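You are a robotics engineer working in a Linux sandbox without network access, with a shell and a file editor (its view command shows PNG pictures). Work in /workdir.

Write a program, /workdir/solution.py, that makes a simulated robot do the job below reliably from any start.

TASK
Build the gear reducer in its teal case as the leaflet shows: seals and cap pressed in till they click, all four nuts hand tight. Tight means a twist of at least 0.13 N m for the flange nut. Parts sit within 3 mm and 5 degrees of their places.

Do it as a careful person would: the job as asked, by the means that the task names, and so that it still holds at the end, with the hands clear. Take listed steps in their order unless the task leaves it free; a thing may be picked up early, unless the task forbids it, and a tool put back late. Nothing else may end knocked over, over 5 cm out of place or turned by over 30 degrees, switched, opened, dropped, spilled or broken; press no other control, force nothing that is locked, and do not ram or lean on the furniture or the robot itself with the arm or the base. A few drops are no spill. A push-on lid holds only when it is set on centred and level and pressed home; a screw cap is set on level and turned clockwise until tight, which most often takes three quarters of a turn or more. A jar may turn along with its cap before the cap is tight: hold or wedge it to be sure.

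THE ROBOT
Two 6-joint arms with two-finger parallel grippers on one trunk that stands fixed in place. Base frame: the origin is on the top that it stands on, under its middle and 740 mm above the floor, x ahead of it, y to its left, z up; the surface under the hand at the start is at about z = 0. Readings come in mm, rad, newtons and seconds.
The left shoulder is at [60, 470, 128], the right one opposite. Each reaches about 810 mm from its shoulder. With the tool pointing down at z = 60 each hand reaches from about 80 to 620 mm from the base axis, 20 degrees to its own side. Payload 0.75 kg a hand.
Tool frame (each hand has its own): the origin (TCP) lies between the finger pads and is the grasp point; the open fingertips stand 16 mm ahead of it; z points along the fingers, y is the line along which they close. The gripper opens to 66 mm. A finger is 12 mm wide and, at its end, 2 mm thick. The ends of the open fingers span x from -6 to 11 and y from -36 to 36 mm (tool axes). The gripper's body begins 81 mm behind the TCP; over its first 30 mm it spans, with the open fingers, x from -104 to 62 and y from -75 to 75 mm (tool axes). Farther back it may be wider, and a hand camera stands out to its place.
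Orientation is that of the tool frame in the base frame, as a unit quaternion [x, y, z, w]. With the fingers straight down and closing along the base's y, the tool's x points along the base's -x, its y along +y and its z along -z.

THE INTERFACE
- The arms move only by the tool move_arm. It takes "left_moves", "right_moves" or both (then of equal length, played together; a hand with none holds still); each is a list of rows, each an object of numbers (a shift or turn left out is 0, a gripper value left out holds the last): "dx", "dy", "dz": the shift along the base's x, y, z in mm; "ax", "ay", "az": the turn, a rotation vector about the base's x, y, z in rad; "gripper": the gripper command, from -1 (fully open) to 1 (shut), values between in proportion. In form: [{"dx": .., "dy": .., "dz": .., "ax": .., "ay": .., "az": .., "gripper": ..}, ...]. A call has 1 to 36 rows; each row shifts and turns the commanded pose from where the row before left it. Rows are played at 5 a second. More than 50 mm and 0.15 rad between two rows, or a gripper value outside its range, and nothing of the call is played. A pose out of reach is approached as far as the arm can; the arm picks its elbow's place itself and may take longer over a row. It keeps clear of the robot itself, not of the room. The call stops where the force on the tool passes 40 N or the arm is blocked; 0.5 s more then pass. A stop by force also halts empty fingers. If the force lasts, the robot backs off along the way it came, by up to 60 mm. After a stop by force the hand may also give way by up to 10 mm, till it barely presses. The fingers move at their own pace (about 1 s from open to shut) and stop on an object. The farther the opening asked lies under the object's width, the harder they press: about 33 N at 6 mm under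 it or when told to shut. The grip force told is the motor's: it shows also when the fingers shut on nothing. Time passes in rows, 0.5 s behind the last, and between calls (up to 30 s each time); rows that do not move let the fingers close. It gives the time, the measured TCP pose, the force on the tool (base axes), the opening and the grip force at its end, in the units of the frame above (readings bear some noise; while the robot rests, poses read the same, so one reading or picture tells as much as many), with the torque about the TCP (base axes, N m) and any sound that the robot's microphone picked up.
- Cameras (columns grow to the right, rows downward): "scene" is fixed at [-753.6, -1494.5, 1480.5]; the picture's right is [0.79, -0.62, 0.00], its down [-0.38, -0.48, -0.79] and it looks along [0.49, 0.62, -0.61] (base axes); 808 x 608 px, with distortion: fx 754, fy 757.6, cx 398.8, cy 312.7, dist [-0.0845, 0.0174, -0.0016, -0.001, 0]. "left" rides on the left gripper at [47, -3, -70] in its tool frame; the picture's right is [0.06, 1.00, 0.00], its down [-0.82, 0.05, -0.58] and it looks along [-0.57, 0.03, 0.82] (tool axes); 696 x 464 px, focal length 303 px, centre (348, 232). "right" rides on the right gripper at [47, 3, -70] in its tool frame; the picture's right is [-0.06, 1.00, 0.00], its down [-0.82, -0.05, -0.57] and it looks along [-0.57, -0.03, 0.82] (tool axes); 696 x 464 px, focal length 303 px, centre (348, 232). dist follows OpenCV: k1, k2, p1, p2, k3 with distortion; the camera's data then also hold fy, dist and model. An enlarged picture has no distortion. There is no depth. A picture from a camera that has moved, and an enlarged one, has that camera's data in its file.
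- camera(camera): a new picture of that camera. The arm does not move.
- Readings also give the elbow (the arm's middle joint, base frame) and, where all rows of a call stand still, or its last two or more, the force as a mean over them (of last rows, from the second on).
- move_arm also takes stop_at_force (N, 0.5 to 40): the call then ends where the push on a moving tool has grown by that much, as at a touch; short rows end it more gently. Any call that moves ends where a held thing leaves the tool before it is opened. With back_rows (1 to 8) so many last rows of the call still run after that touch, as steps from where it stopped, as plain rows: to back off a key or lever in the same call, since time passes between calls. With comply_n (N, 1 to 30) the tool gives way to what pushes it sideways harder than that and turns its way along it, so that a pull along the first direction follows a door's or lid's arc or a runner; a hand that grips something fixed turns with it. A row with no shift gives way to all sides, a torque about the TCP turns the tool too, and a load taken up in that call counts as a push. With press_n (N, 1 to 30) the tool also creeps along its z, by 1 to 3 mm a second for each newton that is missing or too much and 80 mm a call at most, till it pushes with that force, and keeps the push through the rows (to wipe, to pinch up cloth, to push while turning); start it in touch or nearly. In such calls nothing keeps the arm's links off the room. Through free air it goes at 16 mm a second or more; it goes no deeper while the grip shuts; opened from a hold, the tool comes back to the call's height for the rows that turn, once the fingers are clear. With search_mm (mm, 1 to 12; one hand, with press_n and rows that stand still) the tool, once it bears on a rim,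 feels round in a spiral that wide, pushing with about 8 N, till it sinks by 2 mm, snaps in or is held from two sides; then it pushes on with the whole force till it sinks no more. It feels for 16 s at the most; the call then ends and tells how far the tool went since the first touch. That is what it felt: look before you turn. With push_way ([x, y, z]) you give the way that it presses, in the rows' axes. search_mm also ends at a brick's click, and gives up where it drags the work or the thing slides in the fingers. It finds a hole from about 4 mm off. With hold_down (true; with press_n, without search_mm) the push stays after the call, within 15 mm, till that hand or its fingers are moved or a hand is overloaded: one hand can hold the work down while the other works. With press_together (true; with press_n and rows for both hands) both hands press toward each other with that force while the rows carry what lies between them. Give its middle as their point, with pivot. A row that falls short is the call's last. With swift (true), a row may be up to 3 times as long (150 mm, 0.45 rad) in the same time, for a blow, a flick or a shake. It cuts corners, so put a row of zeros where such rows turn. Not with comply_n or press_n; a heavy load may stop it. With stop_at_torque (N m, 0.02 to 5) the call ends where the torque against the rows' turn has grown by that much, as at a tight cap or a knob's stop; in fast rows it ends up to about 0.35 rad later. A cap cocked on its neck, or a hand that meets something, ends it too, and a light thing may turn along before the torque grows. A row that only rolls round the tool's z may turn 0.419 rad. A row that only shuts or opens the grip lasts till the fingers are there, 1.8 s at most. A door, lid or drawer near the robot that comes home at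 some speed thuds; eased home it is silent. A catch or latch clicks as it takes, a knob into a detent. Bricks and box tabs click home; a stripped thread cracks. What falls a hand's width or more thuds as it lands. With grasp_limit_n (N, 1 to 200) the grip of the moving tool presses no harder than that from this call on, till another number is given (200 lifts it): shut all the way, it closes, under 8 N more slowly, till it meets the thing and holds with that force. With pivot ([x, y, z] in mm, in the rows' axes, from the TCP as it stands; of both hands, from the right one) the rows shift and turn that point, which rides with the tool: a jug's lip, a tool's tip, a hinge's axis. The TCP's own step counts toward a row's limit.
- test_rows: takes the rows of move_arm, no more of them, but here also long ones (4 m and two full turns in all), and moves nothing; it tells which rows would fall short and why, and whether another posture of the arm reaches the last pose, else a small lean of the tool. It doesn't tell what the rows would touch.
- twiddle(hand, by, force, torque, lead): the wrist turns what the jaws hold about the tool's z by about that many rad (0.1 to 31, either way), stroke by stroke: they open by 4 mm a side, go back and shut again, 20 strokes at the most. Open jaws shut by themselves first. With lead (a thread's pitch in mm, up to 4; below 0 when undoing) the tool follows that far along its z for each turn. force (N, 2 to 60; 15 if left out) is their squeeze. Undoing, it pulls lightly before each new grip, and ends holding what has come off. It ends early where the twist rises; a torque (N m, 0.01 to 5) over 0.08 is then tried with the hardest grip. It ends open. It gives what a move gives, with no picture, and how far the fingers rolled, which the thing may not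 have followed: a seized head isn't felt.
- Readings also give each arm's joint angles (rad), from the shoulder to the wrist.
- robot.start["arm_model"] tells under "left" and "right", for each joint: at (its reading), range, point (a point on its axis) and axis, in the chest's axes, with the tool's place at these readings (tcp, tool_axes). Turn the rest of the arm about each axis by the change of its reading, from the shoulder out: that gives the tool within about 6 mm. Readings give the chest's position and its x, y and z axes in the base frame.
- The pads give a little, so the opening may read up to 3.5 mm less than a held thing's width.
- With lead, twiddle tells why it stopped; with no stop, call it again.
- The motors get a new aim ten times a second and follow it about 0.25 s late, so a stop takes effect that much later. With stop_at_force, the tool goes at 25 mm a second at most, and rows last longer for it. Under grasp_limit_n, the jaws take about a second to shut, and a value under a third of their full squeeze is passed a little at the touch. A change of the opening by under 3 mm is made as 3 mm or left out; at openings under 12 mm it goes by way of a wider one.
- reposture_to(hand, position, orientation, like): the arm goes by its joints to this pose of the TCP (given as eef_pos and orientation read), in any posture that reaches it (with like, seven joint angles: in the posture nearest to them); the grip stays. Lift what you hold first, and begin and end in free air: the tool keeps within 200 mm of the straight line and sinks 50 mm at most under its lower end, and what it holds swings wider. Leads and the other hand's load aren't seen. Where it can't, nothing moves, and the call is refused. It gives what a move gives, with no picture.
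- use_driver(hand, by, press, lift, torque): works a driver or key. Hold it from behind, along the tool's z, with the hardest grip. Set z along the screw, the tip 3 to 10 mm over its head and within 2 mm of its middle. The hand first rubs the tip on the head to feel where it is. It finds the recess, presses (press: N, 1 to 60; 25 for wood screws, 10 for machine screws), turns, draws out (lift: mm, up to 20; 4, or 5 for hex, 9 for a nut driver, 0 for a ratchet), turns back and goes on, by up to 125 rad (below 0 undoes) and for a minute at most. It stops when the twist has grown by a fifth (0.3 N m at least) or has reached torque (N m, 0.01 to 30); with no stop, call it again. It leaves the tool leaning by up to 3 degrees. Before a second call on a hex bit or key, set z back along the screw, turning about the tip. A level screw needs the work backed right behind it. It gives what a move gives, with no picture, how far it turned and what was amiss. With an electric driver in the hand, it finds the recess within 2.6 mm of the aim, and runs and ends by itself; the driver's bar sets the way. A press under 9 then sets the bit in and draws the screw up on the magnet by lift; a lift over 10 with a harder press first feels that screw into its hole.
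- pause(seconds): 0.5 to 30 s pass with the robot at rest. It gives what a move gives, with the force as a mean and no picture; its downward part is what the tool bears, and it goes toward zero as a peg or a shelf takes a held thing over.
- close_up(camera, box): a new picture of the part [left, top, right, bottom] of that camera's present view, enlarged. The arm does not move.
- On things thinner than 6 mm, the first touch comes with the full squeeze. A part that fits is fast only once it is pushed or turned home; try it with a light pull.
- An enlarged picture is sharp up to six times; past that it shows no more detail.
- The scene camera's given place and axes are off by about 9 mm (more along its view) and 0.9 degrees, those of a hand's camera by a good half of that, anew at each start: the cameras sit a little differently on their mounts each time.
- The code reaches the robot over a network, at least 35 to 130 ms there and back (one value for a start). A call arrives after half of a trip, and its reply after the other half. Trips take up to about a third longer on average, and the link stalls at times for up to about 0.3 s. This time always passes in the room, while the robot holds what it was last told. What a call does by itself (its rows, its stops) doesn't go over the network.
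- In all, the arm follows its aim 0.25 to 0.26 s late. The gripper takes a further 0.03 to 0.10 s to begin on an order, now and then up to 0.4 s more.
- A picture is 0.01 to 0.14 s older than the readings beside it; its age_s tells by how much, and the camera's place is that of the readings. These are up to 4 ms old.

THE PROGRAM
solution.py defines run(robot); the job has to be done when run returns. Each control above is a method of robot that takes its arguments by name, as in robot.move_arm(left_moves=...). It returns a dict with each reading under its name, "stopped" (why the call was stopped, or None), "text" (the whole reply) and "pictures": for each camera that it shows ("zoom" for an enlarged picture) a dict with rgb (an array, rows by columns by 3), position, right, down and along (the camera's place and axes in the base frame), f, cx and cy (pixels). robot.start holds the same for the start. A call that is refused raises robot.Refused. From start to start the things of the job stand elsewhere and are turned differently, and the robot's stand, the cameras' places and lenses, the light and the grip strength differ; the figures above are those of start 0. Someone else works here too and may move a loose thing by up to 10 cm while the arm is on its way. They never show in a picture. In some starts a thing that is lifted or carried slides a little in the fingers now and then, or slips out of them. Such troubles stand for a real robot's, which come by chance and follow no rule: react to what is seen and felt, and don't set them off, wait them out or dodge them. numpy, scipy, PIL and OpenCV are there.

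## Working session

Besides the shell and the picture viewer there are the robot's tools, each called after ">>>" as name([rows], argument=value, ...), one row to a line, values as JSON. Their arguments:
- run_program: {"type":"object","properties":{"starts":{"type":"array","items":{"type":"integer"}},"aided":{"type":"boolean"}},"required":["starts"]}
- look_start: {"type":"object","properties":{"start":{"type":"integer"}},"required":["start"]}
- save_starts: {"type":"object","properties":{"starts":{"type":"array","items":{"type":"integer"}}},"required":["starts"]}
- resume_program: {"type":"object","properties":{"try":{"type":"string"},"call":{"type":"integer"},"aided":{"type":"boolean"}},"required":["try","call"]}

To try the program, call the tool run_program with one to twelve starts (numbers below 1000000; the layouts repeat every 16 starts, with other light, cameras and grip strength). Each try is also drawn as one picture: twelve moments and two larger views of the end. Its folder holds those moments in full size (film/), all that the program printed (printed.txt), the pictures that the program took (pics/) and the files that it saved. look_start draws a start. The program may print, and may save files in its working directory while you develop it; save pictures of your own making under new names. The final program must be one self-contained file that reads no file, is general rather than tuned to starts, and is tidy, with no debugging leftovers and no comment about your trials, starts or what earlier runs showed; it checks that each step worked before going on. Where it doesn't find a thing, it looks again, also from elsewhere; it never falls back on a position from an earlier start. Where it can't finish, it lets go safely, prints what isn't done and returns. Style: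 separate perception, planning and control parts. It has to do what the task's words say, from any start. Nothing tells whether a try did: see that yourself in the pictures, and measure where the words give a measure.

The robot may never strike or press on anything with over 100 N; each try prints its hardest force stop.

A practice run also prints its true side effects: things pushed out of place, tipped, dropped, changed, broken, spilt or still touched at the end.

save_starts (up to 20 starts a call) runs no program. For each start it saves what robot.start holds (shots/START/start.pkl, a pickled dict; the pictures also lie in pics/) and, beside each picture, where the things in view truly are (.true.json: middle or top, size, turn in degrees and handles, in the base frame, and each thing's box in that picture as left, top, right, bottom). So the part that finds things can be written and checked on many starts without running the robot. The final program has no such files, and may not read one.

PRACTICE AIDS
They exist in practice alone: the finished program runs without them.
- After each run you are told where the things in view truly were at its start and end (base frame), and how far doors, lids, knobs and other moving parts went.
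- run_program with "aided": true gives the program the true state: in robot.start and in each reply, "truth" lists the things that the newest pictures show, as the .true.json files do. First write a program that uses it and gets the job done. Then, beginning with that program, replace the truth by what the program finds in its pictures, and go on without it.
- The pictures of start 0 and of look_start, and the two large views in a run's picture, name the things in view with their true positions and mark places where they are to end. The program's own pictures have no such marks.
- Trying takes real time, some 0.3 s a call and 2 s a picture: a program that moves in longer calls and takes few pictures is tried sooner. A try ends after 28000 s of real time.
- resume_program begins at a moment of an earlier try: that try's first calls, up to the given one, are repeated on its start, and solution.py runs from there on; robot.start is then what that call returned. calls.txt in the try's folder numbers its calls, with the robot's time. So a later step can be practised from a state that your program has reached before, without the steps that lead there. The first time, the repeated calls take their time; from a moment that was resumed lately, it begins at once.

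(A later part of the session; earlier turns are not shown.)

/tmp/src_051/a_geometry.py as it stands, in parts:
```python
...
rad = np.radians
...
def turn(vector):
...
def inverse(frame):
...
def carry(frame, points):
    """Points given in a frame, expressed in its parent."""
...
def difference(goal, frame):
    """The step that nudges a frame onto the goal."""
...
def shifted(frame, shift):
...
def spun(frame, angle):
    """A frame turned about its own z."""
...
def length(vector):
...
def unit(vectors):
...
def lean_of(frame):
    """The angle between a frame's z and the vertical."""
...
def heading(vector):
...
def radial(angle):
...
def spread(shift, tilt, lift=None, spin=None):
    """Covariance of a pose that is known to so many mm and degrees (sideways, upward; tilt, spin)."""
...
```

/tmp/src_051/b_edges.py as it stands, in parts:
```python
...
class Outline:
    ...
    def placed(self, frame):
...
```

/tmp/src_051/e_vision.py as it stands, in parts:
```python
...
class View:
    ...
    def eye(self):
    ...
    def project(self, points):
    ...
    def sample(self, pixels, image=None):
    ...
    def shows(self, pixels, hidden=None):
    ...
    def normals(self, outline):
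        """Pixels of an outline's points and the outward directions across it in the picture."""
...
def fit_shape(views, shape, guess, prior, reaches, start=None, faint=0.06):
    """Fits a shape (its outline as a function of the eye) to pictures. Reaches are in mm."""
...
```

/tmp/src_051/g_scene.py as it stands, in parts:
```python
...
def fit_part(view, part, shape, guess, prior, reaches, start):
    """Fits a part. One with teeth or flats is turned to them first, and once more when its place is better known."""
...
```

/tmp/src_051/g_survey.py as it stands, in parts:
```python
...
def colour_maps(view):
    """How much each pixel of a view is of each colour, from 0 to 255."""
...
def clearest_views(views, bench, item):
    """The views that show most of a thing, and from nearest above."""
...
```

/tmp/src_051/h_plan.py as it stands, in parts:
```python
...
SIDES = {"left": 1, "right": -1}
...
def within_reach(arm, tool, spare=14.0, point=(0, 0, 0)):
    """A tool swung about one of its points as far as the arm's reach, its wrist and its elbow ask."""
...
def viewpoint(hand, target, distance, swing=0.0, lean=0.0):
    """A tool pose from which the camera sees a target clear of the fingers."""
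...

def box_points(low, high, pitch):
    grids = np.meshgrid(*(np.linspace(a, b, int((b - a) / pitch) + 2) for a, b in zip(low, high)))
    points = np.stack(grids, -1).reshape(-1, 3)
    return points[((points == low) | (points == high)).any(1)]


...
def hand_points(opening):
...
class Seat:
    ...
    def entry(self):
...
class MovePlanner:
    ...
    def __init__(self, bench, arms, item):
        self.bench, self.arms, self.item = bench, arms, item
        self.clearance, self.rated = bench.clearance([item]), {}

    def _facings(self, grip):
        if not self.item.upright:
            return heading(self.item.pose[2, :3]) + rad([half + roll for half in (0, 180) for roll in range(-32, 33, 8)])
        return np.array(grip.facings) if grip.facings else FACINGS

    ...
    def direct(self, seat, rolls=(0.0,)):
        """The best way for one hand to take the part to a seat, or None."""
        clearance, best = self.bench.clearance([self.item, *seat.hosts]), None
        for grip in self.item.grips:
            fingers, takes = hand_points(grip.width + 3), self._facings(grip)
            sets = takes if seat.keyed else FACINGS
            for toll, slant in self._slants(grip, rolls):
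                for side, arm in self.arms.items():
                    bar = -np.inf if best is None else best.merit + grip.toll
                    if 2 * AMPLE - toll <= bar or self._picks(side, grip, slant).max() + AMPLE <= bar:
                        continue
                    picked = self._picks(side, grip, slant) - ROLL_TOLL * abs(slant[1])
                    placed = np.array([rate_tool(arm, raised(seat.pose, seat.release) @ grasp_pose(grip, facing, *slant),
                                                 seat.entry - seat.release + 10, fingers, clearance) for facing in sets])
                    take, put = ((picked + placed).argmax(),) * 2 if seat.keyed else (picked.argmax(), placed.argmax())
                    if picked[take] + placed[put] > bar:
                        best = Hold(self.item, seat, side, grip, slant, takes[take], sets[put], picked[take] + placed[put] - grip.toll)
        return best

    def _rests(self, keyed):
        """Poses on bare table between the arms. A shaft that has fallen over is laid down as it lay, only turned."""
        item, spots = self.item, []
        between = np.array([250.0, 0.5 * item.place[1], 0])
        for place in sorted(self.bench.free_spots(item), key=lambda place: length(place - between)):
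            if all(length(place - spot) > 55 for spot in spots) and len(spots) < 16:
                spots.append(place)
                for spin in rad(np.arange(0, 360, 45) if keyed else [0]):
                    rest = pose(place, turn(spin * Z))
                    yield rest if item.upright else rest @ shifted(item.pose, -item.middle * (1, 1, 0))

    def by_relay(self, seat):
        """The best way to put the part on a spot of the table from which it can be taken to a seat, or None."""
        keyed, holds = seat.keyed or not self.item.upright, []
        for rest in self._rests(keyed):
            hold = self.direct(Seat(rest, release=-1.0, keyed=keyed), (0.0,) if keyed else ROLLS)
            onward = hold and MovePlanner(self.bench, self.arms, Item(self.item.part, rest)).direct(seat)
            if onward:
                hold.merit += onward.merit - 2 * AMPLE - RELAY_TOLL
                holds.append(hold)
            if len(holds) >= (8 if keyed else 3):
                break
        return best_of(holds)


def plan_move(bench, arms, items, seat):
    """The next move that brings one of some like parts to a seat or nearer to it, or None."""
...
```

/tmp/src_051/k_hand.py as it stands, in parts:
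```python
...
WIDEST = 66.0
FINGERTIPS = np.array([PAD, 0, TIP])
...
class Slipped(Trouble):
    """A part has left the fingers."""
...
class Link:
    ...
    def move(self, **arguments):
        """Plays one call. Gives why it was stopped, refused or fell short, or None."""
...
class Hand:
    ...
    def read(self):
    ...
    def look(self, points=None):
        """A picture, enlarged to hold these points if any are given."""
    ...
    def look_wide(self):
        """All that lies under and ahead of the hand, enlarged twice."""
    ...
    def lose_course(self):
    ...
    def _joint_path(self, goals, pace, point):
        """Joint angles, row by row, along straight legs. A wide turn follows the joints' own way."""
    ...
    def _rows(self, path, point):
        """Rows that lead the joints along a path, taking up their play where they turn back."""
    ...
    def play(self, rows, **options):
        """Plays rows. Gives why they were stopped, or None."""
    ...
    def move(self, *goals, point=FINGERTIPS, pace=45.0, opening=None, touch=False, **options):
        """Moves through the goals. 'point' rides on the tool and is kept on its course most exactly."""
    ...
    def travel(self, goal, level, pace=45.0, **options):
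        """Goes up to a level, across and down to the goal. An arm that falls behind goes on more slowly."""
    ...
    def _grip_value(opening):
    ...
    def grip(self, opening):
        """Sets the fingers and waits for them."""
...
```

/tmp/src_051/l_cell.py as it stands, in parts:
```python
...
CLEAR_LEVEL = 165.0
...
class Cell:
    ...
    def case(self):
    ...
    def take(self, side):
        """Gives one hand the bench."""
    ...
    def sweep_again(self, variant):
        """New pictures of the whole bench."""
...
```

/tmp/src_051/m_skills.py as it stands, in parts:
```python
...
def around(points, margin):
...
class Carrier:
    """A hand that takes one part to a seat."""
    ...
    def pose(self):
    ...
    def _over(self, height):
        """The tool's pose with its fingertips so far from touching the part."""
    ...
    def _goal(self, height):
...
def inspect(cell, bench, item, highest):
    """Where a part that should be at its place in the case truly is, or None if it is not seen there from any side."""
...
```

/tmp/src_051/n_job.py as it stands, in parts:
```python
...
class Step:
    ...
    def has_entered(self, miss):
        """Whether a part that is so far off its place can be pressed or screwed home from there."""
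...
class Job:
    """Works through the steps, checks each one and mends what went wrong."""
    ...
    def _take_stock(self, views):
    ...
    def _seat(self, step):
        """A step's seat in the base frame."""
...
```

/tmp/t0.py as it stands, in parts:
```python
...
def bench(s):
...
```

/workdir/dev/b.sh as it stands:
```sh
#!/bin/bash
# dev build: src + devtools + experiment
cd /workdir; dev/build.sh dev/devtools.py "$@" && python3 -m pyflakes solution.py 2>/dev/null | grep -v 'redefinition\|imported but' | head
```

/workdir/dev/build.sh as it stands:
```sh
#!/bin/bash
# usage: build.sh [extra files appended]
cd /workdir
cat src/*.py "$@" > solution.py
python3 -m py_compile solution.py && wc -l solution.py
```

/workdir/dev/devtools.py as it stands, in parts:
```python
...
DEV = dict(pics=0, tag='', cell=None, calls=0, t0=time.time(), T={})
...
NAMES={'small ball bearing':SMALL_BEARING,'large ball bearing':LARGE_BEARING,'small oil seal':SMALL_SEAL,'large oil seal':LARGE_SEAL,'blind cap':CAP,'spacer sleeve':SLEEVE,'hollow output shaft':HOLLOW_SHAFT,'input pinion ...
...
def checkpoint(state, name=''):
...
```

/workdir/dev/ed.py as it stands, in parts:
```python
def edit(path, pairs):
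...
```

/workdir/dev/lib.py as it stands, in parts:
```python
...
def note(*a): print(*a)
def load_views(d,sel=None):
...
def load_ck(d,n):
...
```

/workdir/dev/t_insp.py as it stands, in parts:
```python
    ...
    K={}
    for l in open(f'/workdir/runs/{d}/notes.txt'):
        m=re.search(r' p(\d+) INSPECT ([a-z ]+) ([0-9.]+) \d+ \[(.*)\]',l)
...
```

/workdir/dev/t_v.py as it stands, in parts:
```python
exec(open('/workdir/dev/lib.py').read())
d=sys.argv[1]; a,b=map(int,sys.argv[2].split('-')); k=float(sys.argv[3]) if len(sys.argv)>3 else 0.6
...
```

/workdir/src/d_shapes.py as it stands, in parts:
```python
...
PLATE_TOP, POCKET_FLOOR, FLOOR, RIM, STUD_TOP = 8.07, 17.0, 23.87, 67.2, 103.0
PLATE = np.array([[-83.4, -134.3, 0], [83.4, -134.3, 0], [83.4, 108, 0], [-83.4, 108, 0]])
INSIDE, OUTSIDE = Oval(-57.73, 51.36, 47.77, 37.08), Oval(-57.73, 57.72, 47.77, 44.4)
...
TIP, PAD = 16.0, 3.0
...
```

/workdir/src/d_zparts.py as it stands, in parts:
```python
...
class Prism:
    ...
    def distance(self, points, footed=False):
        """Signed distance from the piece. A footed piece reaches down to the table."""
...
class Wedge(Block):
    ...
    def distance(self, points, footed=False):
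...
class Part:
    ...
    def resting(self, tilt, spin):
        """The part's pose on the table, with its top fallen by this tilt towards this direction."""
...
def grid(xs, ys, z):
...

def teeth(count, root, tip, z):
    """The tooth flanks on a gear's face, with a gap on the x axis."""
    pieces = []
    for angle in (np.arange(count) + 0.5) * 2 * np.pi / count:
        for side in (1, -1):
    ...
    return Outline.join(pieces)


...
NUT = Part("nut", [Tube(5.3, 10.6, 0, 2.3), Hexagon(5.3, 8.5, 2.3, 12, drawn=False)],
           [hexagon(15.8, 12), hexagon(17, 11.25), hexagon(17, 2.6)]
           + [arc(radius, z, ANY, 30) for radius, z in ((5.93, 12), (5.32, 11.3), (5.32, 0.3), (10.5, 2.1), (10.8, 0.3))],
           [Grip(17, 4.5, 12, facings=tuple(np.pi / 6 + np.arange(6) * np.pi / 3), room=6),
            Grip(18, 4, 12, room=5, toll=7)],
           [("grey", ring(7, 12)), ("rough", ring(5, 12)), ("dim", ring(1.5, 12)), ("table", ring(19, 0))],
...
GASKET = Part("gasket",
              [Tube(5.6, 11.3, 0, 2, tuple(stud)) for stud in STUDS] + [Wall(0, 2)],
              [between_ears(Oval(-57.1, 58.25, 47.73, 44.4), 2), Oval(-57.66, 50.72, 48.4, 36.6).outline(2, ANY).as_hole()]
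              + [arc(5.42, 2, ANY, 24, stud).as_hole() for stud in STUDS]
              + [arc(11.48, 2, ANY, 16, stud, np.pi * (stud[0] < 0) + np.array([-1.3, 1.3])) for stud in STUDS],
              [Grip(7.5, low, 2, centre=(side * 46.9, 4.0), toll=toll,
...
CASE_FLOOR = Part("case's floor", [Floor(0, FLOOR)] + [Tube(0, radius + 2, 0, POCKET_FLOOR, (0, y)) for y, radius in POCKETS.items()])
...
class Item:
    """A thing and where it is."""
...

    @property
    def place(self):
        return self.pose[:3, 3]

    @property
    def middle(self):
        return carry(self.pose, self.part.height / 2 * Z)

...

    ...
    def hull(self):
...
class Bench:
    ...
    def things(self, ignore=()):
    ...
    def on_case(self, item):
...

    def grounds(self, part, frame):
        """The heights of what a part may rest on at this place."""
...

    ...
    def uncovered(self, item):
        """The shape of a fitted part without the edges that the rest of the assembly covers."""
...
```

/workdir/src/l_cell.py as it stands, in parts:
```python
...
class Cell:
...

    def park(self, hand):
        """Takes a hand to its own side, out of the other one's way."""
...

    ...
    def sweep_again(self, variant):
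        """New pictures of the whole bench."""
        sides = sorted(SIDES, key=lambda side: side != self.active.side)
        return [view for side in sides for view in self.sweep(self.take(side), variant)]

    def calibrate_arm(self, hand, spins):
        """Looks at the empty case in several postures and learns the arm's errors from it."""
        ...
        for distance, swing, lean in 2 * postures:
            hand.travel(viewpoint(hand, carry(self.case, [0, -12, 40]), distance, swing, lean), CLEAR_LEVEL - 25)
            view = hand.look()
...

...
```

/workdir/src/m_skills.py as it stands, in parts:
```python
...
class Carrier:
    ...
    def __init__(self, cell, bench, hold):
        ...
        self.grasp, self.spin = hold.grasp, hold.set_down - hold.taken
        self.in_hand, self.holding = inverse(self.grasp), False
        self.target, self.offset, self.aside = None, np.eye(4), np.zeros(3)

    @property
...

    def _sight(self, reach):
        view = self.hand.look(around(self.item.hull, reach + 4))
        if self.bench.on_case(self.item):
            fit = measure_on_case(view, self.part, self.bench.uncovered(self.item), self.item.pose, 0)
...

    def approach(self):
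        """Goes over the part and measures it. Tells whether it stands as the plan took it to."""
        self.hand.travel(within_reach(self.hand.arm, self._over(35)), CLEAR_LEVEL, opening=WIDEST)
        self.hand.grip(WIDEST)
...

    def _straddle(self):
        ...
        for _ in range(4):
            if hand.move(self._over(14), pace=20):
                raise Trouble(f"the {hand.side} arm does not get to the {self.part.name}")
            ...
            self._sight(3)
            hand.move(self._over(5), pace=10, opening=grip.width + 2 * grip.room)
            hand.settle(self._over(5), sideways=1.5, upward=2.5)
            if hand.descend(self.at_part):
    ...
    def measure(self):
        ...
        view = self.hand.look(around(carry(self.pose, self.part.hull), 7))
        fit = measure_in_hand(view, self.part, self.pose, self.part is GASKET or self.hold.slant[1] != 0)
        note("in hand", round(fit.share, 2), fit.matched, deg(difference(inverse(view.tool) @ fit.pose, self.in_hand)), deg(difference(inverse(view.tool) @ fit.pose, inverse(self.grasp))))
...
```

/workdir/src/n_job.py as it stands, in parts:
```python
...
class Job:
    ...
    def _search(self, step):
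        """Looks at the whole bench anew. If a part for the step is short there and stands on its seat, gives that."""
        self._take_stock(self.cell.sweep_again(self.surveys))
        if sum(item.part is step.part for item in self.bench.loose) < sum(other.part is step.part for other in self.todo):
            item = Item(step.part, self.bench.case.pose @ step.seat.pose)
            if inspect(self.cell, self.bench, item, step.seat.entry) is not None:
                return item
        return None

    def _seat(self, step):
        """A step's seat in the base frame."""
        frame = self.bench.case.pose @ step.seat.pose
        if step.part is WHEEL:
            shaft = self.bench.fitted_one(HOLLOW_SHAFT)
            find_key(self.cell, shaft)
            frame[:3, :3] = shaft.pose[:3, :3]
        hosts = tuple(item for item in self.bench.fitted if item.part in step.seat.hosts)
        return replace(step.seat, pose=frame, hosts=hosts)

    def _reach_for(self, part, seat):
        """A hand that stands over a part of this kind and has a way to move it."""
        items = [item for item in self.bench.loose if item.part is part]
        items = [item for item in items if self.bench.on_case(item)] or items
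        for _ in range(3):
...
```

```bash
cd /workdir; cat > src/g_tstrays.py <<'E'

# ======================================================================================
# PERCEPTION: finding a part that has fallen on other things
# ======================================================================================

PATCH = 165.0                   # half the side of the square that is searched at a time


class Relief:
    """The heights of the things round a place, and the poses in which a part may come to rest on them."""

    def __init__(self, bench, middle, cell):
        steps = np.arange(-PATCH, PATCH + cell, cell)
        self.cell, self.yaw = cell, heading(bench.case.pose[:3, 0])
        self.places = middle * (1, 1, 0) + steps[:, None, None] * X + steps[None, :, None] * Y
        self.heights = np.zeros(self.places.shape[:2], np.float32)
        for item in [Item(CASE_FLOOR, bench.case.pose)] + [item for item in bench.things() if item.upright]:
            local = carry(inverse(item.pose), self.places)
            for piece in item.part.pieces:
                self.heights = np.maximum(self.heights, np.float32((piece.across(local) < 0) * (item.place[2] + piece.high)))

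    def _attitudes(self, part, reach):
        """A part that is not round stays about level and as it was turned in the hand."""
        step = np.clip(4.5 / reach, rad(6), rad(12))
        steepest, spins = (rad(32), self.yaw + step * np.arange(-3, 4)) if part.fold == 1 else (rad(103), [0])
        return [turn(tilt * radial(way)) @ turn(spin * Z) for spin in spins for tilt in np.arange(0, steepest, step)
                for way in np.linspace(0, 2 * np.pi, int(2 * np.pi * np.sin(tilt) / step) + 1, endpoint=False)]

    def _touching(self, body):
        """For each place, the height at which a body's origin stands when it is lowered there until it touches."""
        body = body[np.argsort(body[:, 2])]
        cells, lowest = np.unique(np.round(body[:, :2] / self.cell).astype(int), axis=0, return_index=True)
        rim, size = abs(cells).max(), len(self.heights)
        padded, highest = np.pad(self.heights, rim), np.full(self.heights.shape, -np.inf, np.float32)
        for (row, column), z in zip(cells + rim, np.float32(body[lowest, 2])):
            np.maximum(highest, padded[row:row + size, column:column + size] - z, out=highest)
        return highest

    def rests(self, part):
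        """For each attitude of a part, the places of its origin at which its middle lies about as low as it can."""
        middle = part.height / 2 * Z
        reach = np.linalg.norm(part.hull - middle, axis=1).max()
        body = box_grid(part.hull.min(0) + 0.7, part.hull.max(0) - 0.7, self.cell / 1.5)
        body = body[abs(part.distance(body) + 0.5 + self.cell / 2) < self.cell / 2] - middle
        attitudes = self._attitudes(part, reach)
        heights = np.array([self._touching(body @ axes.T) + 0.7 for axes in attitudes])
        under = np.ones((2 * int(reach / self.cell) + 1,) * 2)
        highest, lowest = cv2.dilate(self.heights, under), cv2.erode(self.heights, under)
        limit = (highest > 0) * (heights.min(0) + np.minimum(1 + (highest - lowest) / 3, 6))
        for axes, height in zip(attitudes, heights):
            low = height <= limit
            if low.any():
                yield axes, self.places[low] + height[low, None] * Z - axes @ middle


class Glance:
    """A view reduced to the run of its edges and to one colour, for trying a part in very many poses."""
    POINTS = 32

    def __init__(self, view, colour, middle, cell):
        self.view, self.middle = view, middle
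        blur = 0.45 * cell * view.f / length(middle - view.eye)
        cues = cv2.GaussianBlur(view.cues, (0, 0), 0.4 * blur) * np.float32([0.7, 1.5, 1.5])
        across, down = (cv2.Sobel(cues, cv2.CV_32F, *way) * blur / 8 for way in ((1, 0), (0, 1)))
        products = (across ** 2 - down ** 2, 2 * across * down, across ** 2 + down ** 2)
        tensor = cv2.GaussianBlur(np.dstack([product.sum(-1) for product in products]), (0, 0), blur)
        shade = cv2.pyrUp(colour_maps(view)[colour]) / np.float32(255)
        self.field = np.dstack([tensor[..., :2] / (tensor[..., 2:] + 0.001), shade]) * (view.hidden == 0)[..., None]
        self.field[[0, -1]] = self.field[:, [0, -1]] = 0

    def scores(self, part, axes, origins):
        """How well a part's edges and colour fit with its origin at each of many places, from 0 to 1."""
        view, frame, count = self.view, pose(self.middle, axes), self.POINTS
        outline, swatch = part(carry(inverse(frame), view.eye)), part.swatches[0][1]
        outline = outline[np.linspace(0, len(outline) - 1, count).astype(int)]
        across, down = view.normals(outline.placed(frame))[1].T
        points = np.vstack([outline.points, swatch[::1 + len(swatch) // 13]]) @ axes.T
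        local = np.float32((origins - view.eye) @ view.pose[:3, :3])[:, None] + np.float32(points @ view.pose[:3, :3])
        values = view.sample(local[..., :2] / np.maximum(local[..., 2:], 1) * np.float32(view.f) + np.float32(view.centre), self.field)
        edges = values[:, :count, 0] @ (across ** 2 - down ** 2) + values[:, :count, 1] @ (2 * across * down)
        return edges / count * (0.3 + 0.7 * values[:, count:, 2].mean(1))


def stray_proposals(views, bench, part, middle):
    """The resting poses round a place at which a part's edges and colour fit best, as (score, pose) and well apart."""
    cell = 2.0 if max(part.radius, part.height) < 30 else 3.0
    patch = middle + 0.7 * grid((-PATCH, 0, PATCH), (-PATCH, 0, PATCH), 0)
    glances = [Glance(view, part.swatches[0][0], middle, cell) for view in views if view.shows(view.project(patch)).sum() > 1]
    best, chosen = [], []
    for axes, origins in Relief(bench, middle, cell).rests(part) if glances else ():
        scores = np.sort([glance.scores(part, axes, origins) for glance in glances], axis=0)[-2:].mean(0)
        best += [(float(scores[index]), pose(origins[index], axes)) for index in np.argsort(-scores)[:40]]
    for score, frame in sorted(best, key=lambda entry: -entry[0]):
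        if score > 0.4 and all(np.linalg.norm(carry(frame - other, [0 * Z, 25 * Z]), axis=1).max() > 9 for _, other in chosen):
            chosen.append((score, frame))
            yield score, frame


def find_strays(views, bench, part, middle):
    """Where round a place a part seems to lie on or against other things, the likeliest first."""
    found = []
    for score, frame in islice(stray_proposals(views, bench, part, middle), 8):
        item = Item(part, frame)
        clearest, shape = clearest_views(views, bench, item), bench.uncovered(item)
        if clearest:
            frame = fit_shape(clearest, shape, frame, spread(2, 6, 3), (3, 2.5, 2, 1.5)).pose
            fits = [fit_part(view, part, shape, frame, spread(1, 2, 1, 4), part.reaches, frame) for view in clearest]
            item.pose = max(fits, key=lambda fit: fit.matched).pose
            found.append((score * np.mean([fit.share for fit in fits]), item))
            note("stray?", round(score, 2), np.round([fit.share for fit in fits], 2), (item.middle - bench.case.place).round(), round(np.degrees(lean_of(item.pose))))
    return [item for belief, item in sorted(found, key=lambda entry: -entry[0]) if belief > 0.25 and not bench.knows(item)]
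E
python - <<'E'
exec(open('/workdir/dev/ed.py').read())
edit('/workdir/src/h_plan.py',[('''def box_points(low, high, pitch):
    grids = np.meshgrid(*(np.linspace(a, b, int((b - a) / pitch) + 2) for a, b in zip(low, high)))
    points = np.stack(grids, -1).reshape(-1, 3)
    return''','''def box_points(low, high, pitch):
    points = box_grid(low, high, pitch)
    return'''),
('''        """Poses on bare table between the arms. A shaft that has fallen over is laid down as it lay, only turned."""
        item, spots = self.item, []
''','''        """Poses on bare table between the arms. A shaft that has fallen over is laid down with the same side up."""
        item, spots = self.item, []
        rest = np.eye(4)
        if self.lies:
            rest = spun(item.part.resting(item.part.tumbles[0], heading(item.pose[:3, 2])), np.pi - heading(item.pose[2, :3]))
            rest = shifted(rest, -Item(item.part, rest).middle * (1, 1, 0))
'''),
('''                    rest = pose(place, turn(spin * Z))
                    yield rest if item.upright else rest @ shifted(item.pose, -item.middle * (1, 1, 0))
''','''                    yield pose(place, turn(spin * Z)) @ rest
'''),
('keyed, holds = seat.keyed or not self.item.upright, []','keyed, holds = seat.keyed or self.lies, []'),
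('''        self.clearance, self.rated = bench.clearance([item]), {}
''','''        self.clearance, self.rated = bench.clearance([item]), {}
        self.lies = bool(item.part.tumbles) and not item.upright
        self.grips = item.part.grips if item.upright else [grip for grip in [*item.part.grips, *item.part.side_grips] if not grip.aside]
        if not bench.on_table(item):
            self.grips = self.grips + [replace(grip, room=3.0, toll=grip.toll + 10) for grip in self.grips]
'''),
('for grip in self.item.grips:','for grip in self.grips:'),
])
edit('/workdir/src/d_zparts.py',[('''    @property
    def grips(self):
        return self.part.grips if self.upright else [*self.part.grips, *self.part.side_grips]

''',''),
('''def teeth(count''','''def box_grid(low, high, pitch):
    grids = np.meshgrid(*(np.linspace(a, b, int((b - a) / pitch) + 2) for a, b in zip(low, high)))
    return np.stack(grids, -1).reshape(-1, 3)


def teeth(count'''),
('''    def grounds(self, part, frame):''','''    def on_table(self, item):
        """Whether a part rests on the table, the rack or the tray in one of its usual poses."""
        usual = min(abs(lean_of(item.pose) - tilt) for tilt in (0, *item.part.tumbles)) < rad(3.5)
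        return usual and item.hull[:, 2].min() < max(self.grounds(item.part, item.pose)) + 4.5

    def knows(self, item):
        """Whether a like part is already known to be at this place."""
        return any(other.part is item.part and length(other.middle - item.middle) < 6 for other in self.things())

    def grounds(self, part, frame):'''),
])
edit('/workdir/src/l_cell.py',[('''    def calibrate_arm(self''','''    def look_round_case(self):
        """Pictures of the case from all sides."""
        views = []
        for side in self.turns:
            hand = self.take(side)
            for swing in (-2.2, 0.0, 2.2):
                hand.travel(viewpoint(hand, carry(self.case, CASE_MIDDLE), 290, swing), CLEAR_LEVEL, opening=WIDEST)
                views.append(hand.look_wide())
        return views

    def calibrate_arm(self'''),
('''        sides = sorted(SIDES, key=lambda side: side != self.active.side)
        return [view for side in sides for view''','''        return [view for side in self.turns for view'''),
('''    def park(self, hand):''','''    @property
    def turns(self):
        """Both sides, first that of the hand which has the bench."""
        return sorted(SIDES, key=lambda side: side != self.active.side)

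    def park(self, hand):'''),
('carry(self.case, [0, -12, 40])','carry(self.case, CASE_MIDDLE)')])
edit('/workdir/src/d_shapes.py',[('PLATE = np.array(','CASE_MIDDLE = np.array([0.0, -12.0, 40.0])\nPLATE = np.array(')])
edit('/workdir/src/m_skills.py',[
('''        self.in_hand, self.holding = inverse(self.grasp), False
''','''        self.in_hand, self.holding = inverse(self.grasp), False
        self.astray = not bench.on_table(self.item)
'''),
('''    def _sight(self, reach):
        view = self.hand.look(around(self.item.hull, reach + 4))
        if self.bench.on_case(self.item):''','''    def _lookout(self, height):
        """The lowest pose from this height up at which the wide open hand is clear of everything."""
        clearance = self.bench.clearance([self.item])
        for higher in range(0, 100, 4):
            tool = within_reach(self.hand.arm, self._over(height + higher), 5 if height + higher < 30 else 14)
            if clearance(carry(tool, hand_points(WIDEST))) > 3:
                break
        return tool

    def _sight(self, reach):
        view = self.hand.look(around(self.item.hull, reach + 4))
        if self.astray:'''),
('self.hand.travel(within_reach(self.hand.arm, self._over(35)), CLEAR_LEVEL, opening=WIDEST)','self.hand.travel(self._lookout(35), CLEAR_LEVEL, opening=WIDEST)'),
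('if hand.move(self._over(14), pace=20):','if hand.move(self._lookout(14), pace=20):'),
('''            hand.move(self._over(5), pace=10, opening=grip.width + 2 * grip.room)
''','''            hand.grip(grip.width + 2 * grip.room)
            hand.move(self._over(5), pace=10)
'''),
('self.part is GASKET or self.hold.slant[1] != 0)','self.part is GASKET or self.astray or self.hold.slant[1] != 0)'),
])
edit('/workdir/src/n_job.py',[
('''        """Looks at the whole bench anew. If a part for the step is short there and stands on its seat, gives that."""
        self._take_stock(self.cell.sweep_again(self.surveys))
        if sum(item.part is step.part for item in self.bench.loose) < sum(other.part is step.part for other in self.todo):
            item = Item(step.part, self.bench.case.pose @ step.seat.pose)
            if inspect(self.cell, self.bench, item, step.seat.entry) is not None:
                return item
        return None
''','''        """Looks at the whole bench anew. If a part for the step is short there and stands on its seat, gives that."""
        views = self.cell.sweep_again(self.surveys)
        self._take_stock(views)
        if sum(item.part is step.part for item in self.bench.loose) < sum(other.part is step.part for other in self.todo):
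            item = Item(step.part, self.bench.case.pose @ step.seat.pose)
            if inspect(self.cell, self.bench, item, step.seat.entry) is not None:
                return item
            self._track_down(step.part, views + self.cell.look_round_case())
        return None

    def _track_down(self, part, views):
        """Looks for a part that has fallen into or on the case, or else on any other thing."""
        for middle in [carry(self.bench.case.pose, CASE_MIDDLE), *grid((170, 490), (-440, -150, 140, 430), 20)]:
            for stray in find_strays(views, self.bench, part, middle)[:2]:
                seen = inspect(self.cell, self.bench, stray, 0)
                if seen is not None and not self.bench.knows(Item(part, seen)):
                    self.bench.loose.append(Item(part, seen))
                    note("STRAY", (seen[:3, 3] - self.bench.case.place).round(), round(np.degrees(lean_of(seen))))
                    return
'''),
('items = [item for item in items if self.bench.on_case(item)] or items','items = [item for item in items if not self.bench.on_table(item)] or items'),
])
E
cat > dev/t_stray.py <<'E'
exec(open('/workdir/dev/lib.py').read())
import re
P={v.name: v for v in list(globals().values()) if isinstance(v, Part)}
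d=sys.argv[1]; ims=[]
for l in open(f'/workdir/runs/{d}/notes.txt'):
    m=re.search(r'DROPPED ([a-z ]+) \[',l)
    if m: part=P[m.group(1)]
    if 'TRUTH' in l: tr=l[l.index('TRUTH'):].strip()
    m=re.search(r'p(\d+) CHECKPOINT dropped (\d+)',l)
    if m and (len(sys.argv)<3 or m.group(2) in sys.argv[2:]):
        p=int(m.group(1)); job,cell=load_ck(d,m.group(2))[:2]; b=job.bench
        V=load_views(d,lambda e:p-12<e['n']<=p)
        print(m.group(2),part.name,tr[:200])
        t=time.time(); C=find_strays(V,b,part,carry(b.case.pose,CASE_MIDDLE)); print('%.1fs'%(time.time()-t),len(C))
        if C:
            b.loose.append(C[0]); step=next(s for s in job.todo if s.part is part); t=time.time()
            h=plan_move(b,cell.arms,[C[0]],job._seat(step))
            print('   PLAN %.1fs'%(time.time()-t),h and (h.side,h.grip,np.degrees([*h.slant,h.taken,h.set_down]).round(),round(h.merit),h.seat.pose[:3,3].round(),'tool lean',round(180-np.degrees(lean_of(C[0].pose@h.grasp)))))
E
python dev/t_stray.py 052_start1009 | cut -c1-250
```

```text
564 small bearing TRUTH [('small ball bearing', [-8.0, 2.0, 23.0], 0), ('small ball bearing', [34.0, 2.0, 81.0], 180), ('small ball bearing', [-8.0, 50.0, 23.0], 0), ('small ball bearing', [-341.0, -110.0, 6.0], 0)]
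stray? 0.95 [0.64 0.88 0.87] [42. -0. 81.] 4
stray? 0.86 [0.12 0.14 0.56] [35. -0. 97.] 9
stray? 0.76 [0.67 0.72 0.5 ] [43.  0. 81.] 7
stray? 0.6 [0.33 0.15 0.3 ] [38.  1. 88.] 34
stray? 0.57 [0.12 0.12 0.36] [38.  0. 94.] 47
stray? 0.56 [0.13 0.33 0.27] [39. -3. 90.] 39
stray? 0.56 [0.11 0.11 0.11] [34. -7. 96.] 12
stray? 0.52 [0.14 0.14 0.17] [35.  4. 93.] 21
9.3s 2
   PLAN 1.7s ('right', Grip(width=35.0, low=5, high=11, aside=0.0, centre=(0.0, 0.0), facings=(), room=7.0, ease=7.0, toll=0.0), array([20.,  0., 20., 50.]), 21, array([418., -14.,  76.]), 'tool lean', 17)
596 small seal TRUTH [('small oil seal', [-25.0, 15.0, 96.0], 0)]
stray? 0.8 [0.69 0.86 0.78] [-17.  13.  97.] 3
stray? 0.68 [0.45 0.46 0.52] [-17.  13. 100.] 20
stray? 0.67 [0.52 0.5  0.52] [ -3. -60. 111.] 27
stray? 0.67 [0.57 0.47 0.65] [-18.  13. 100.] 19
stray? 0.67 [0.52 0.44 0.41] [-17.  13.  98.] 30
stray? 0.6 [0.44 0.41 0.41] [ -5. -57. 110.] 28
stray? 0.6 [0.45 0.52 0.53] [-18.  13. 101.] 14
stray? 0.59 [0.45 0.43 0.44] [ -3. -59. 108.] 2
10.3s 8
   PLAN 1.4s ('right', Grip(width=38, low=3, high=8, aside=0.0, centre=(0.0, 0.0), facings=(), room=7.0, ease=7.0, toll=0.0), array([20.,  0., 50., 50.]), 26, array([417.,  34.,  87.]), 'tool lean', 21)
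628 cap TRUTH [('blind cap', [-35.0, -13.0, 92.0], 52)]
stray? 0.93 [0.83 0.78 0.89] [-27. -16.  93.] 52
stray? 0.84 [0.41 0.47 0.41] [-26. -14.  91.] 46
stray? 0.82 [0.36 0.52 0.32] [-28. -16.  93.] 24
stray? 0.7 [0.38 0.58 0.41] [-29. -17.  95.] 67
stray? 0.68 [0.34 0.38 0.38] [-28. -17.  95.] 3
stray? 0.6 [0.25 0.34 0.28] [-29. -15.  97.] 22
stray? 0.55 [0.21 0.29 0.22] [-29. -14.  93.] 45
stray? 0.55 [0.4  0.47 0.53] [-28. -17.  95.] 57
9.8s 6
   PLAN 1.8s ('right', Grip(width=38, low=3, high=8, aside=0.0, centre=(0.0, 0.0), facings=(), room=7.0, ease=7.0, toll=0.0), array([-32.,   0.,  81., 290.]), 20, array([418., -14.,  87.]), 'tool lean', 25)
660 large bearing TRUTH [('large ball bearing', [-159.0, 40.0, 6.0], 0), ('large ball bearing', [-8.0, -56.0, 23.0], 0)]
stray? 0.48 [0.09] [77. 11. 16.] 10
stray? 0.45 [0.21] [71. -8. 31.] 65
stray? 0.42 [0.17] [71.  9. 32.] 64
stray? 0.41 [0.17] [65.  7. 32.] 96
stray? 0.4 [0.07] [75. 11. 19.] 11
9.9s 0
695 large seal TRUTH [('large oil seal', [1.0, -65.0, 105.0], 28)]
stray? 0.8 [0.84 0.95 0.92] [  9. -67. 105.] 28
stray? 0.54 [0.47 0.39 0.36] [  9. -68. 107.] 10
stray? 0.47 [0.37 0.23 0.39] [  7. -59. 112.] 33
stray? 0.47 [0.36 0.41 0.34] [ -8. -43. 110.] 11
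stray? 0.47 [0.5  0.31 0.36] [  1.  -1. 103.] 14
stray? 0.46 [0.42 0.34 0.4 ] [  8. -68. 110.] 31
stray? 0.46 [0.42 0.35 0.35] [ 10. -68. 109.] 39
stray? 0.45 [0.54 0.44 0.42] [-1.  7. 95.] 6
11.6s 1
   PLAN 1.6s ('right', Grip(width=50, low=3, high=8, aside=0.0, centre=(0.0, 0.0), facings=(), room=7.0, ease=7.0, toll=0.0), array([ 12.,   0., 322.,  50.]), 33, array([418., -72.,  87.]), 'tool lean', 16)
727 small bearing TRUTH [('small ball bearing', [-8.0, 2.0, 23.0], 0), ('small ball bearing', [34.0, 2.0, 81.0], 180), ('small ball bearing', [-8.0, 50.0, 23.0], 0), ('small ball bearing', [34.0, -36.0, 81.0], 0)]
stray? 0.95 [0.73 0.73 0.63] [42. -0. 81.] 7
stray? 0.92 [0.77 0.83 0.87] [ 43. -38.  81.] 1
stray? 0.85 [0.15 0.13 0.39] [34. -1. 97.] 15
stray? 0.79 [0.21 0.41 0.45] [ 42. -37.  93.] 58
stray? 0.78 [0.15 0.17 0.51] [ 34. -35.  99.] 9
stray? 0.77 [0.85 0.76 0.56] [42. -0. 81.] 4
stray? 0.75 [0.63 0.26 0.48] [ 43. -38.  85.] 17
stray? 0.69 [0.19 0.21 0.36] [39. -0. 90.] 21
9.4s 5
   PLAN 1.3s ('right', Grip(width=35.0, low=5, high=11, aside=0.0, centre=(0.0, 0.0), facings=(), room=7.0, ease=7.0, toll=0.0), array([ 8.,  0.,  0., 50.]), 24, array([418., -14.,  76.]), 'tool lean', 7)
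```

```bash
cd /workdir; cat > dev/x_drop2.py <<'E'

DROPS = dict(done=set(), rng=None, steps=None, seed=0)
def force_drop(carrier, where):
    hand = carrier.hand
    carrier.target = spun(carrier.seat.pose, carrier.spin)
    goal = carrier._goal(0)
    hang = max((tool[2, 3] - carry(tool @ carrier.in_hand, carrier.part.hull)[:, 2].min() for tool in (hand.tool, goal)))
    level = CLEAR_LEVEL - TIP + hang
    way = unit((where - carrier.item.place) * (1, 1, 0))
    over = lambda s: within_reach(hand.arm, pose(np.r_[(where + s * way + (goal[:3, 3] - carrier.target[:3, 3]))[:2], level], goal[:3, :3]))
    hand.travel(over(-60), level, pace=35)
    rows = hand._rows(hand._joint_path([over(30)], 30, FINGERTIPS), FINGERTIPS) + [{"dz": 0.0}] * 4
    rows[min(2, len(rows) - 1)]["gripper"] = hand._grip_value(carrier.grip.width + 10)
    try: hand.play(rows)
    except Slipped: pass
    hand.lose_course()
    note('DROPPED', carrier.part.name, (where - carrier.bench.case.place).round())
_insert = Carrier.insert
def insert(self):
    if DEV['tag'] not in DROPS['done'] and self.seat.pose[2, 3] > 10 and (DROPS['steps'] is None or any(s in DEV['tag'] for s in DROPS['steps'])):
        DROPS['done'].add(DEV['tag'])
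        rng = DROPS['rng'] = DROPS['rng'] or np.random.default_rng([DROPS['seed'], int(DEV['cell'].case[0, 3] * 100)])
        for _ in range(100):
            where = self.seat.pose[:3, 3] + rng.uniform(25, 110) * turn(rng.normal() * 0.6 * Z) @ unit((self.item.place - self.seat.pose[:3, 3]) * (1, 1, 0))
            if OUTSIDE.distance(carry(inverse(self.bench.case.pose), where)) < 22: break
        force_drop(self, where)
        raise Slipped('forced drop')
    _insert(self)
Carrier.insert = insert
_search = Job._search
def search(self, step):
    DEV['T'] = {}
    if DROPS.get('searched') != step.name:
        DROPS['searched'] = step.name
        views = self.cell.look_round_case()
        note('TRUTH', [(t['name'], (np.array(t['centre']) - self.bench.case.place).round().tolist(), t['tilt']) for t in DEV['T'].values() if NAMES.get(t['name']) is step.part])
        checkpoint(self, 'dropped')
        for stray in find_strays(views, self.bench, step.part, carry(self.bench.case.pose, CASE_MIDDLE))[:2]:
            seen = inspect(self.cell, self.bench, stray, 0)
            if seen is not None and not self.bench.knows(Item(step.part, seen)):
                self.bench.loose.append(Item(step.part, seen))
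                note("STRAY", (seen[:3, 3] - self.bench.case.place).round(), round(np.degrees(lean_of(seen))))
                return None
    return _search(self, step)
Job._search = search
_secure = Job._secure
def secure(self, step, item, clicks):
    if step.part is NUT:
        seen = inspect(self.cell, self.bench, item, step.seat.entry)
        return seen is not None and step.has_entered(difference(seen, item.pose)), seen
    return _secure(self, step, item, clicks)
Job._secure = secure
ATTEMPTS = 5
E
dev/b.sh dev/x_drop2.py
```

```text
3042 solution.py
```

>>> resume_program(try="051_start1009", call=420, aided=true)

```text
start 1009: the program ran to its end; ended at 1131 s after 394 calls; force stops 0; side effects: none; picture: runs/053_start1009/film.png
truly, at the start (base frame, mm): small ball bearing middle [218.0, -321.0, 6.0], turned -48.0 degrees; small ball bearing middle [91.0, -186.0, 6.0], turned 10.0 degrees; small ball bearing middle [231.0, 17.0, 6.0], turned -39.0 degrees; small ball bearing middle [77.0, -124.0, 6.0], turned -49.0 degrees; large ball bearing middle [297.0, -187.0, 6.0], turned 86.0 degrees; hollow output shaft middle [264.0, -429.0, 44.0], turned 69.0 degrees; input pinion shaft middle [577.0, -307.0, 52.0], turned 108.0 degrees; layshaft gear middle [415.0, -478.0, 34.0], turned 163.0 degrees; bronze output wheel middle [181.0, 151.0, 13.0], turned -154.0 degrees; spacer sleeve middle [231.0, -53.0, 8.0], turned -171.0 degrees; green gasket middle [305.0, 344.0, 11.0], turned -90.0 degrees; gear case cover middle [475.0, 251.0, 12.0], turned -90.0 degrees; small oil seal middle [299.0, -252.0, 4.0], turned -109.0 degrees; blind cap middle [393.0, -191.0, 4.0], turned 27.0 degrees; large oil seal middle [417.0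, -311.0, 4.0], turned 18.0 degrees; flange nut middle [107.0, 3.0, 6.0], turned 139.0 degrees
truly, at the end (base frame, mm): small ball bearing middle [388.0, -315.0, 11.0], turned -97.0 degrees; large ball bearing middle [410.0, -70.0, 82.0], turned 54.0 degrees; small ball bearing middle [410.0, -12.0, 81.0], turned -158.0 degrees; hollow output shaft middle [410.0, -70.0, 62.0], turned 109.0 degrees; input pinion shaft middle [410.0, 36.0, 70.0], turned 160.0 degrees; layshaft gear middle [410.0, -12.0, 52.0], turned -130.0 degrees; green gasket middle [410.0, -24.0, 69.0], turned -90.0 degrees; gear case cover middle [410.0, -24.0, 81.0], turned -90.0 degrees; small oil seal middle [299.0, -252.0, 4.0], turned -109.0 degrees; blind cap middle [402.0, -200.0, 4.0], turned 27.0 degrees; large oil seal middle [417.0, -313.0, 4.0], turned 17.0 degrees; flange nut middle [107.0, 3.0, 6.0], turned 139.0 degrees; flange nut middle [372.0, 160.0, 6.0], turned 93.0 degrees; flange nut middle [172.0, -97.0, 6.0], turned -131.0 degrees; flange nut middle [221.0, -159.0, 6.0], turned -178.0 degrees; torch middle [670.0, 420.0, 22.0], turned -65.0 degrees
large bearing in the cover: forced drop
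layshaft's bearing in the cover: forced drop
layshaft's bearing in the cover: the right hand has lost its part
pinion's bearing in the cover: the small bearing is not where it was
pinion's bearing in the cover: the right hand has lost its part
pinion's bearing in the cover: the small bearing is not where it was
pinion's bearing in the cover: the small bearing is not where it was
pinion's bearing in the cover: the small bearing is not where it was
Stopped: the small bearing could not be fitted pinion's bearing in the cover
```

```bash
cd /workdir; cat > dev/k.sh <<'E'
#!/bin/bash
# k.sh run [regex-from] [lines]: the key notes
awk -v p="${2:-.}" '$0~p{f=1} f' /workdir/runs/$1/notes.txt | grep -vE "case seen|stray\?|  (go|low|bear|twist) |turned|pinch|centre|fingers |^ *[0-9]+ +[0-9]+ c[0-9]+ p[0-9]+ case " | head -${3:-80} | sed 's/  */ /g; s/^ *[0-9]* [0-9]* //; s/stopped in row [0-9]* ([a-z]* hand): //; s/; the commanded pose is now the measured one//' | cut -c1-${4:-150}
E
chmod +x dev/k.sh; dev/k.sh 053_start1009 . 110
```

```text
c420 p147 RESUMED 556.1 556.3
c420 p147 CHECKPOINT large bearing in the cover 420
c420 p147 PLAN large bearing [ 197.4 -417.42 -0. ] right 0.0 [-12. 0. 20. 140.] 33 True
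c424 p148 sight large bearing 0.84 [-2.89 1.36 -0.71 -0.02 0.03 0. ]
c427 p149 sight large bearing 0.89 [ 0.02 0.3 0.24 0. 0.03 -0. ]
c431 p149 at grasp [-1. 0.48 -0.21 -0.57 0.59 0.16]
c432 p149 gripped 45.9 47.0
c435 p149 DROPPED large bearing [-48. -75. 75.]
c437 p149 TROUBLE Missing('forced drop')
c456 p161 TRUTH [('large ball bearing', [-54.0, -82.0, 86.0], 12)]
c456 p161 CHECKPOINT dropped 456
c461 p163 INSPECT large bearing 0.89 133 [-0.05 0.8 0.77 -2.25 2.75 0.32]
c461 p163 TRUTH large ball bearing [-54. -82.] t12 y8.0 z[74.0, 98.0]
c461 p163 STRAY [-46. -83. 81.] 12
c461 p163 PLAN large bearing [371.99 -97.6 81.14] right 0.0 [ 0. 0. 0. 50.] 32 True
c464 p164 sight large bearing 0.85 [-0.77 -0.25 -2.15 0.34 -1.99 -0.16]
c467 p165 sight large bearing 0.85 [-0.04 -0.03 0.46 0.38 0.5 0.02]
c471 p165 at grasp [-1.01 0.08 -1.08 0.42 -0.29 -0. ]
c472 p165 gripped 45.9 47.0
c474 p166 in hand 0.79 104 [ 0.08 0.17 -0.05 0.14 -0.22 -0.04] [-0.96 0.13 -1.87 0.56 0.08 -0.06]
c476 p167 in hand 0.8 105 [ 0.23 0.13 -0.35 -0.03 0.54 -0.02] [-0.73 0.25 -2.22 0.53 0.62 -0.08]
c479 p169 in hand 0.81 108 [-0.24 -0.36 0.36 -0.18 -0.07 0.06] [-0.97 -0.1 -1.86 0.35 0.55 -0.02]
c487 p170 ENTERED 0
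c493 p172 INSPECT large bearing 0.86 103 [ 0.33 0.18 11.1 -1.56 -1.2 -0. ]
c493 p172 TRUTH large ball bearing [ -8. -56.] t3 y54.0 z[84.0, 99.0]
c498 p173 touched right 36 [ 0.89 1.91 0.39 -0.03 0.52 0.07] [-0.2 1.8 7.5]
c505 p175 INSPECT large bearing 0.73 93 [-0.01 0.64 0.53 1.69 0.21 -0.01]
c505 p175 TRUTH large ball bearing [ -8. -56.] t0 y54.0 z[76.0, 88.0]
c505 p175 CHECKPOINT layshaft's bearing in the cover 505
c505 p175 PLAN small bearing [ 99.3 -188.17 -1.12] right 0.0 [ 8. 0. 80. 50.] 35 True
c508 p176 sight small bearing 0.9 [-1.79 1.87 1.38 0.1 -0.04 -0.01]
c511 p177 sight small bearing 0.91 [-0.23 -0.25 0.34 0.06 -0.02 -0. ]
c516 p177 at grasp [ 0.87 0.99 -0.58 0.41 -0.38 0.12]
c517 p177 gripped 33.6 35.0
c520 p177 DROPPED small bearing [-48. -67. 75.]
c522 p177 TROUBLE Missing('forced drop')
c541 p189 TRUTH [('small ball bearing', [-30.0, -301.0, 11.0], 157), ('small ball bearing', [-341.0, -110.0, 6.0], 0)]
c541 p189 CHECKPOINT dropped 541
c581 p215 STOCK [('cap', [408.0, -203.0, -0.0], [0.99, 0.82]), ('small bearing', [85.0, -126.0, -1.0], [0.95, 0.98]), ('small bearing', [396.0, -320.0
c581 p215 PLAN small bearing [ 84.98 -125.74 -0.96] right 0.0 [ 8. 0. 90. 50.] 35 True
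c584 p216 sight small bearing 0.92 [-1.94 0.97 1.49 0.12 -0.01 -0.01]
c587 p217 sight small bearing 0.89 [-0.31 -0.06 0.61 0.08 -0. -0. ]
c590 p217 at grasp [-1.27 -0.13 -0.2 -0.38 0.12 -0.22]
c591 p217 gripped 33.6 35.0
c593 p218 in hand 0.93 121 [-0.89 0.02 0.55 0.01 -1.54 -0. ] [-0.7 0.01 0.66 0.09 -1.76 -0.24]
c594 p218 >> the held thing left the tool 
c596 p218 TROUBLE Missing('the right hand has lost its part')
c636 p244 STOCK [('cap', [408.0, -203.0, -0.0], [0.99, 0.8]), ('small bearing', [151.0, -135.0, -1.0], [0.94, 0.93]), ('small bearing', [395.0, -318.0
c636 p244 PLAN small bearing [ 150.51 -134.82 -0.82] right 0.0 [ 8. 0. 70. 50.] 35 True
c640 p245 sight small bearing 0.87 [-1.13 -0.38 1.04 0.09 -0.02 -0. ]
c643 p246 sight small bearing 0.89 [-0.28 0.12 0.44 0.06 -0.02 -0.01]
c646 p246 at grasp [-0.06 -1.01 -0.87 0.17 0.02 0.03]
c647 p246 gripped 33.9 35.0
c649 p247 in hand 0.88 115 [-0.38 0.01 0.3 -0.01 -0.95 0. ] [-2.06 0. -1.55 -0.01 -0.86 -0.12]
c651 p248 in hand 0.81 107 [-0.65 -0.09 0.63 0.08 -0.6 -0.01] [-2.71 -0.09 -0.92 0.08 -1.46 -0.13]
c654 p250 in hand 0.78 102 [-0.05 0.11 0.29 0.02 -0.58 -0.06] [-2.76 0.03 -0.63 0.1 -2.04 -0.19]
c658 p251 ENTERED 0
c664 p253 INSPECT small bearing 0.76 112 [ 0.42 0.43 6.3 -0.17 -4.91 0. ]
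c664 p253 TRUTH small ball bearing [-8. 2.] t174 y-159.0 z[78.0, 94.0]
c669 p254 touched right 22 [ 0.88 -0.99 1.17 -0.44 -0.04 -0.01] [ 2. 0. 13.6]
c676 p256 INSPECT small bearing 0.75 109 [ 0.98 1.64 -0.54 1.09 0.49 -0. ]
c676 p256 TRUTH small ball bearing [-8. 2.] t180 y-157.0 z[76.0, 87.0]
c676 p256 CHECKPOINT pinion's bearing in the cover 676
c676 p256 PLAN small bearing [ 395.11 -317.87 -0.35] right 0.0 [20. 0. 0. 50.] 26 True
c679 p257 sight small bearing 0.36 [-0.1 0.02 0.15 0.01 -0.03 -0. ]
c679 p257 TROUBLE Missing('the small bearing is not where it was')
c698 p269 TRUTH [('small ball bearing', [-30.0, -301.0, 11.0], 157), ('small ball bearing', [-8.0, 2.0, 81.0], 180)]
c698 p269 CHECKPOINT dropped 698
c702 p271 INSPECT small bearing 0.51 77 [ 0.58 5.65 -5.86 4.54 1.24 -0.33]
c702 p271 TRUTH small ball bearing [-8. 2.] t180 y-157.0 z[76.0, 87.0]
c702 p271 STRAY [-5. 3. 86.] 10
c702 p271 PLAN small bearing [413.17 -11.56 86.49] right 6 [20. 0. 50. 70.] 8 False
c706 p272 sight small bearing 0.49 [ 1.67 -6.2 -3.39 3.35 -2.5 -0.07]
c706 p272 PLAN small bearing [414.84 -17.76 83.1 ] right 0.0 [20. 0. 50. 50.] 15 True
c709 p273 sight small bearing 0.59 [ 1.95 -1.54 0.68 -4.16 -5.44 -0.21]
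c709 p273 PLAN small bearing [416.78 -19.3 83.78] right 0.0 [20. 0. 80. 50.] 15 True
c712 p274 sight small bearing 0.6 [ 1.93 -0.02 -0.67 1.13 -3.96 -0.04]
c715 p275 sight small bearing 0.63 [-0.18 0.38 -1.26 1.52 -0.13 -0.09]
c719 p275 at grasp [ 0.41 0.46 0.67 0.49 -0.42 0.2 ]
c720 p275 gripped 45.4 35.0
c722 p275 >> the held thing left the tool 
c722 p275 TROUBLE Slipped('the right hand has lost its part')
c722 p275 PLAN small bearing [ 395.11 -317.87 -0.35] right 0.0 [20. 0. 0. 50.] 26 True
c725 p276 sight small bearing 0.31 [ 0.01 -0.06 0.53 0. -0.02 -0. ]
c725 p276 TROUBLE Missing('the small bearing is not where it was')
c765 p302 STOCK [('cap', [409.0, -203.0, 0.0], [0.99, 0.8]), ('small bearing', [395.0, -317.0, -0.0], [0.88, 0.51]), ('large seal', [424.0, -315.0, -1
c765 p302 PLAN small bearing [ 394.55 -316.95 -0.16] right 0.0 [20. 0. 0. 50.] 26 True
c769 p303 sight small bearing 0.26 [ 4.62 -0.24 0.93 0.02 -0.01 0. ]
c769 p303 TROUBLE Missing('the small bearing is not where it was')
c809 p329 STOCK [('cap', [410.0, -202.0, 0.0], [0.99, 0.77]), ('small bearing', [396.0, -318.0, 1.0], [0.88, 0.62]), ('large seal', [423.0, -316.0, -1
c809 p329 PLAN small bearing [ 395.75 -317.91 0.58] right 0.0 [20. 0. 0. 50.] 25 True
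c813 p330 sight small bearing 0.35 [-1.16 0.26 -0.24 0. -0.02 0. ]
c813 p330 TROUBLE Missing('the small bearing is not where it was')
c813 p330 GAVE UP Hopeless('the small bearing could not be fitted')
```

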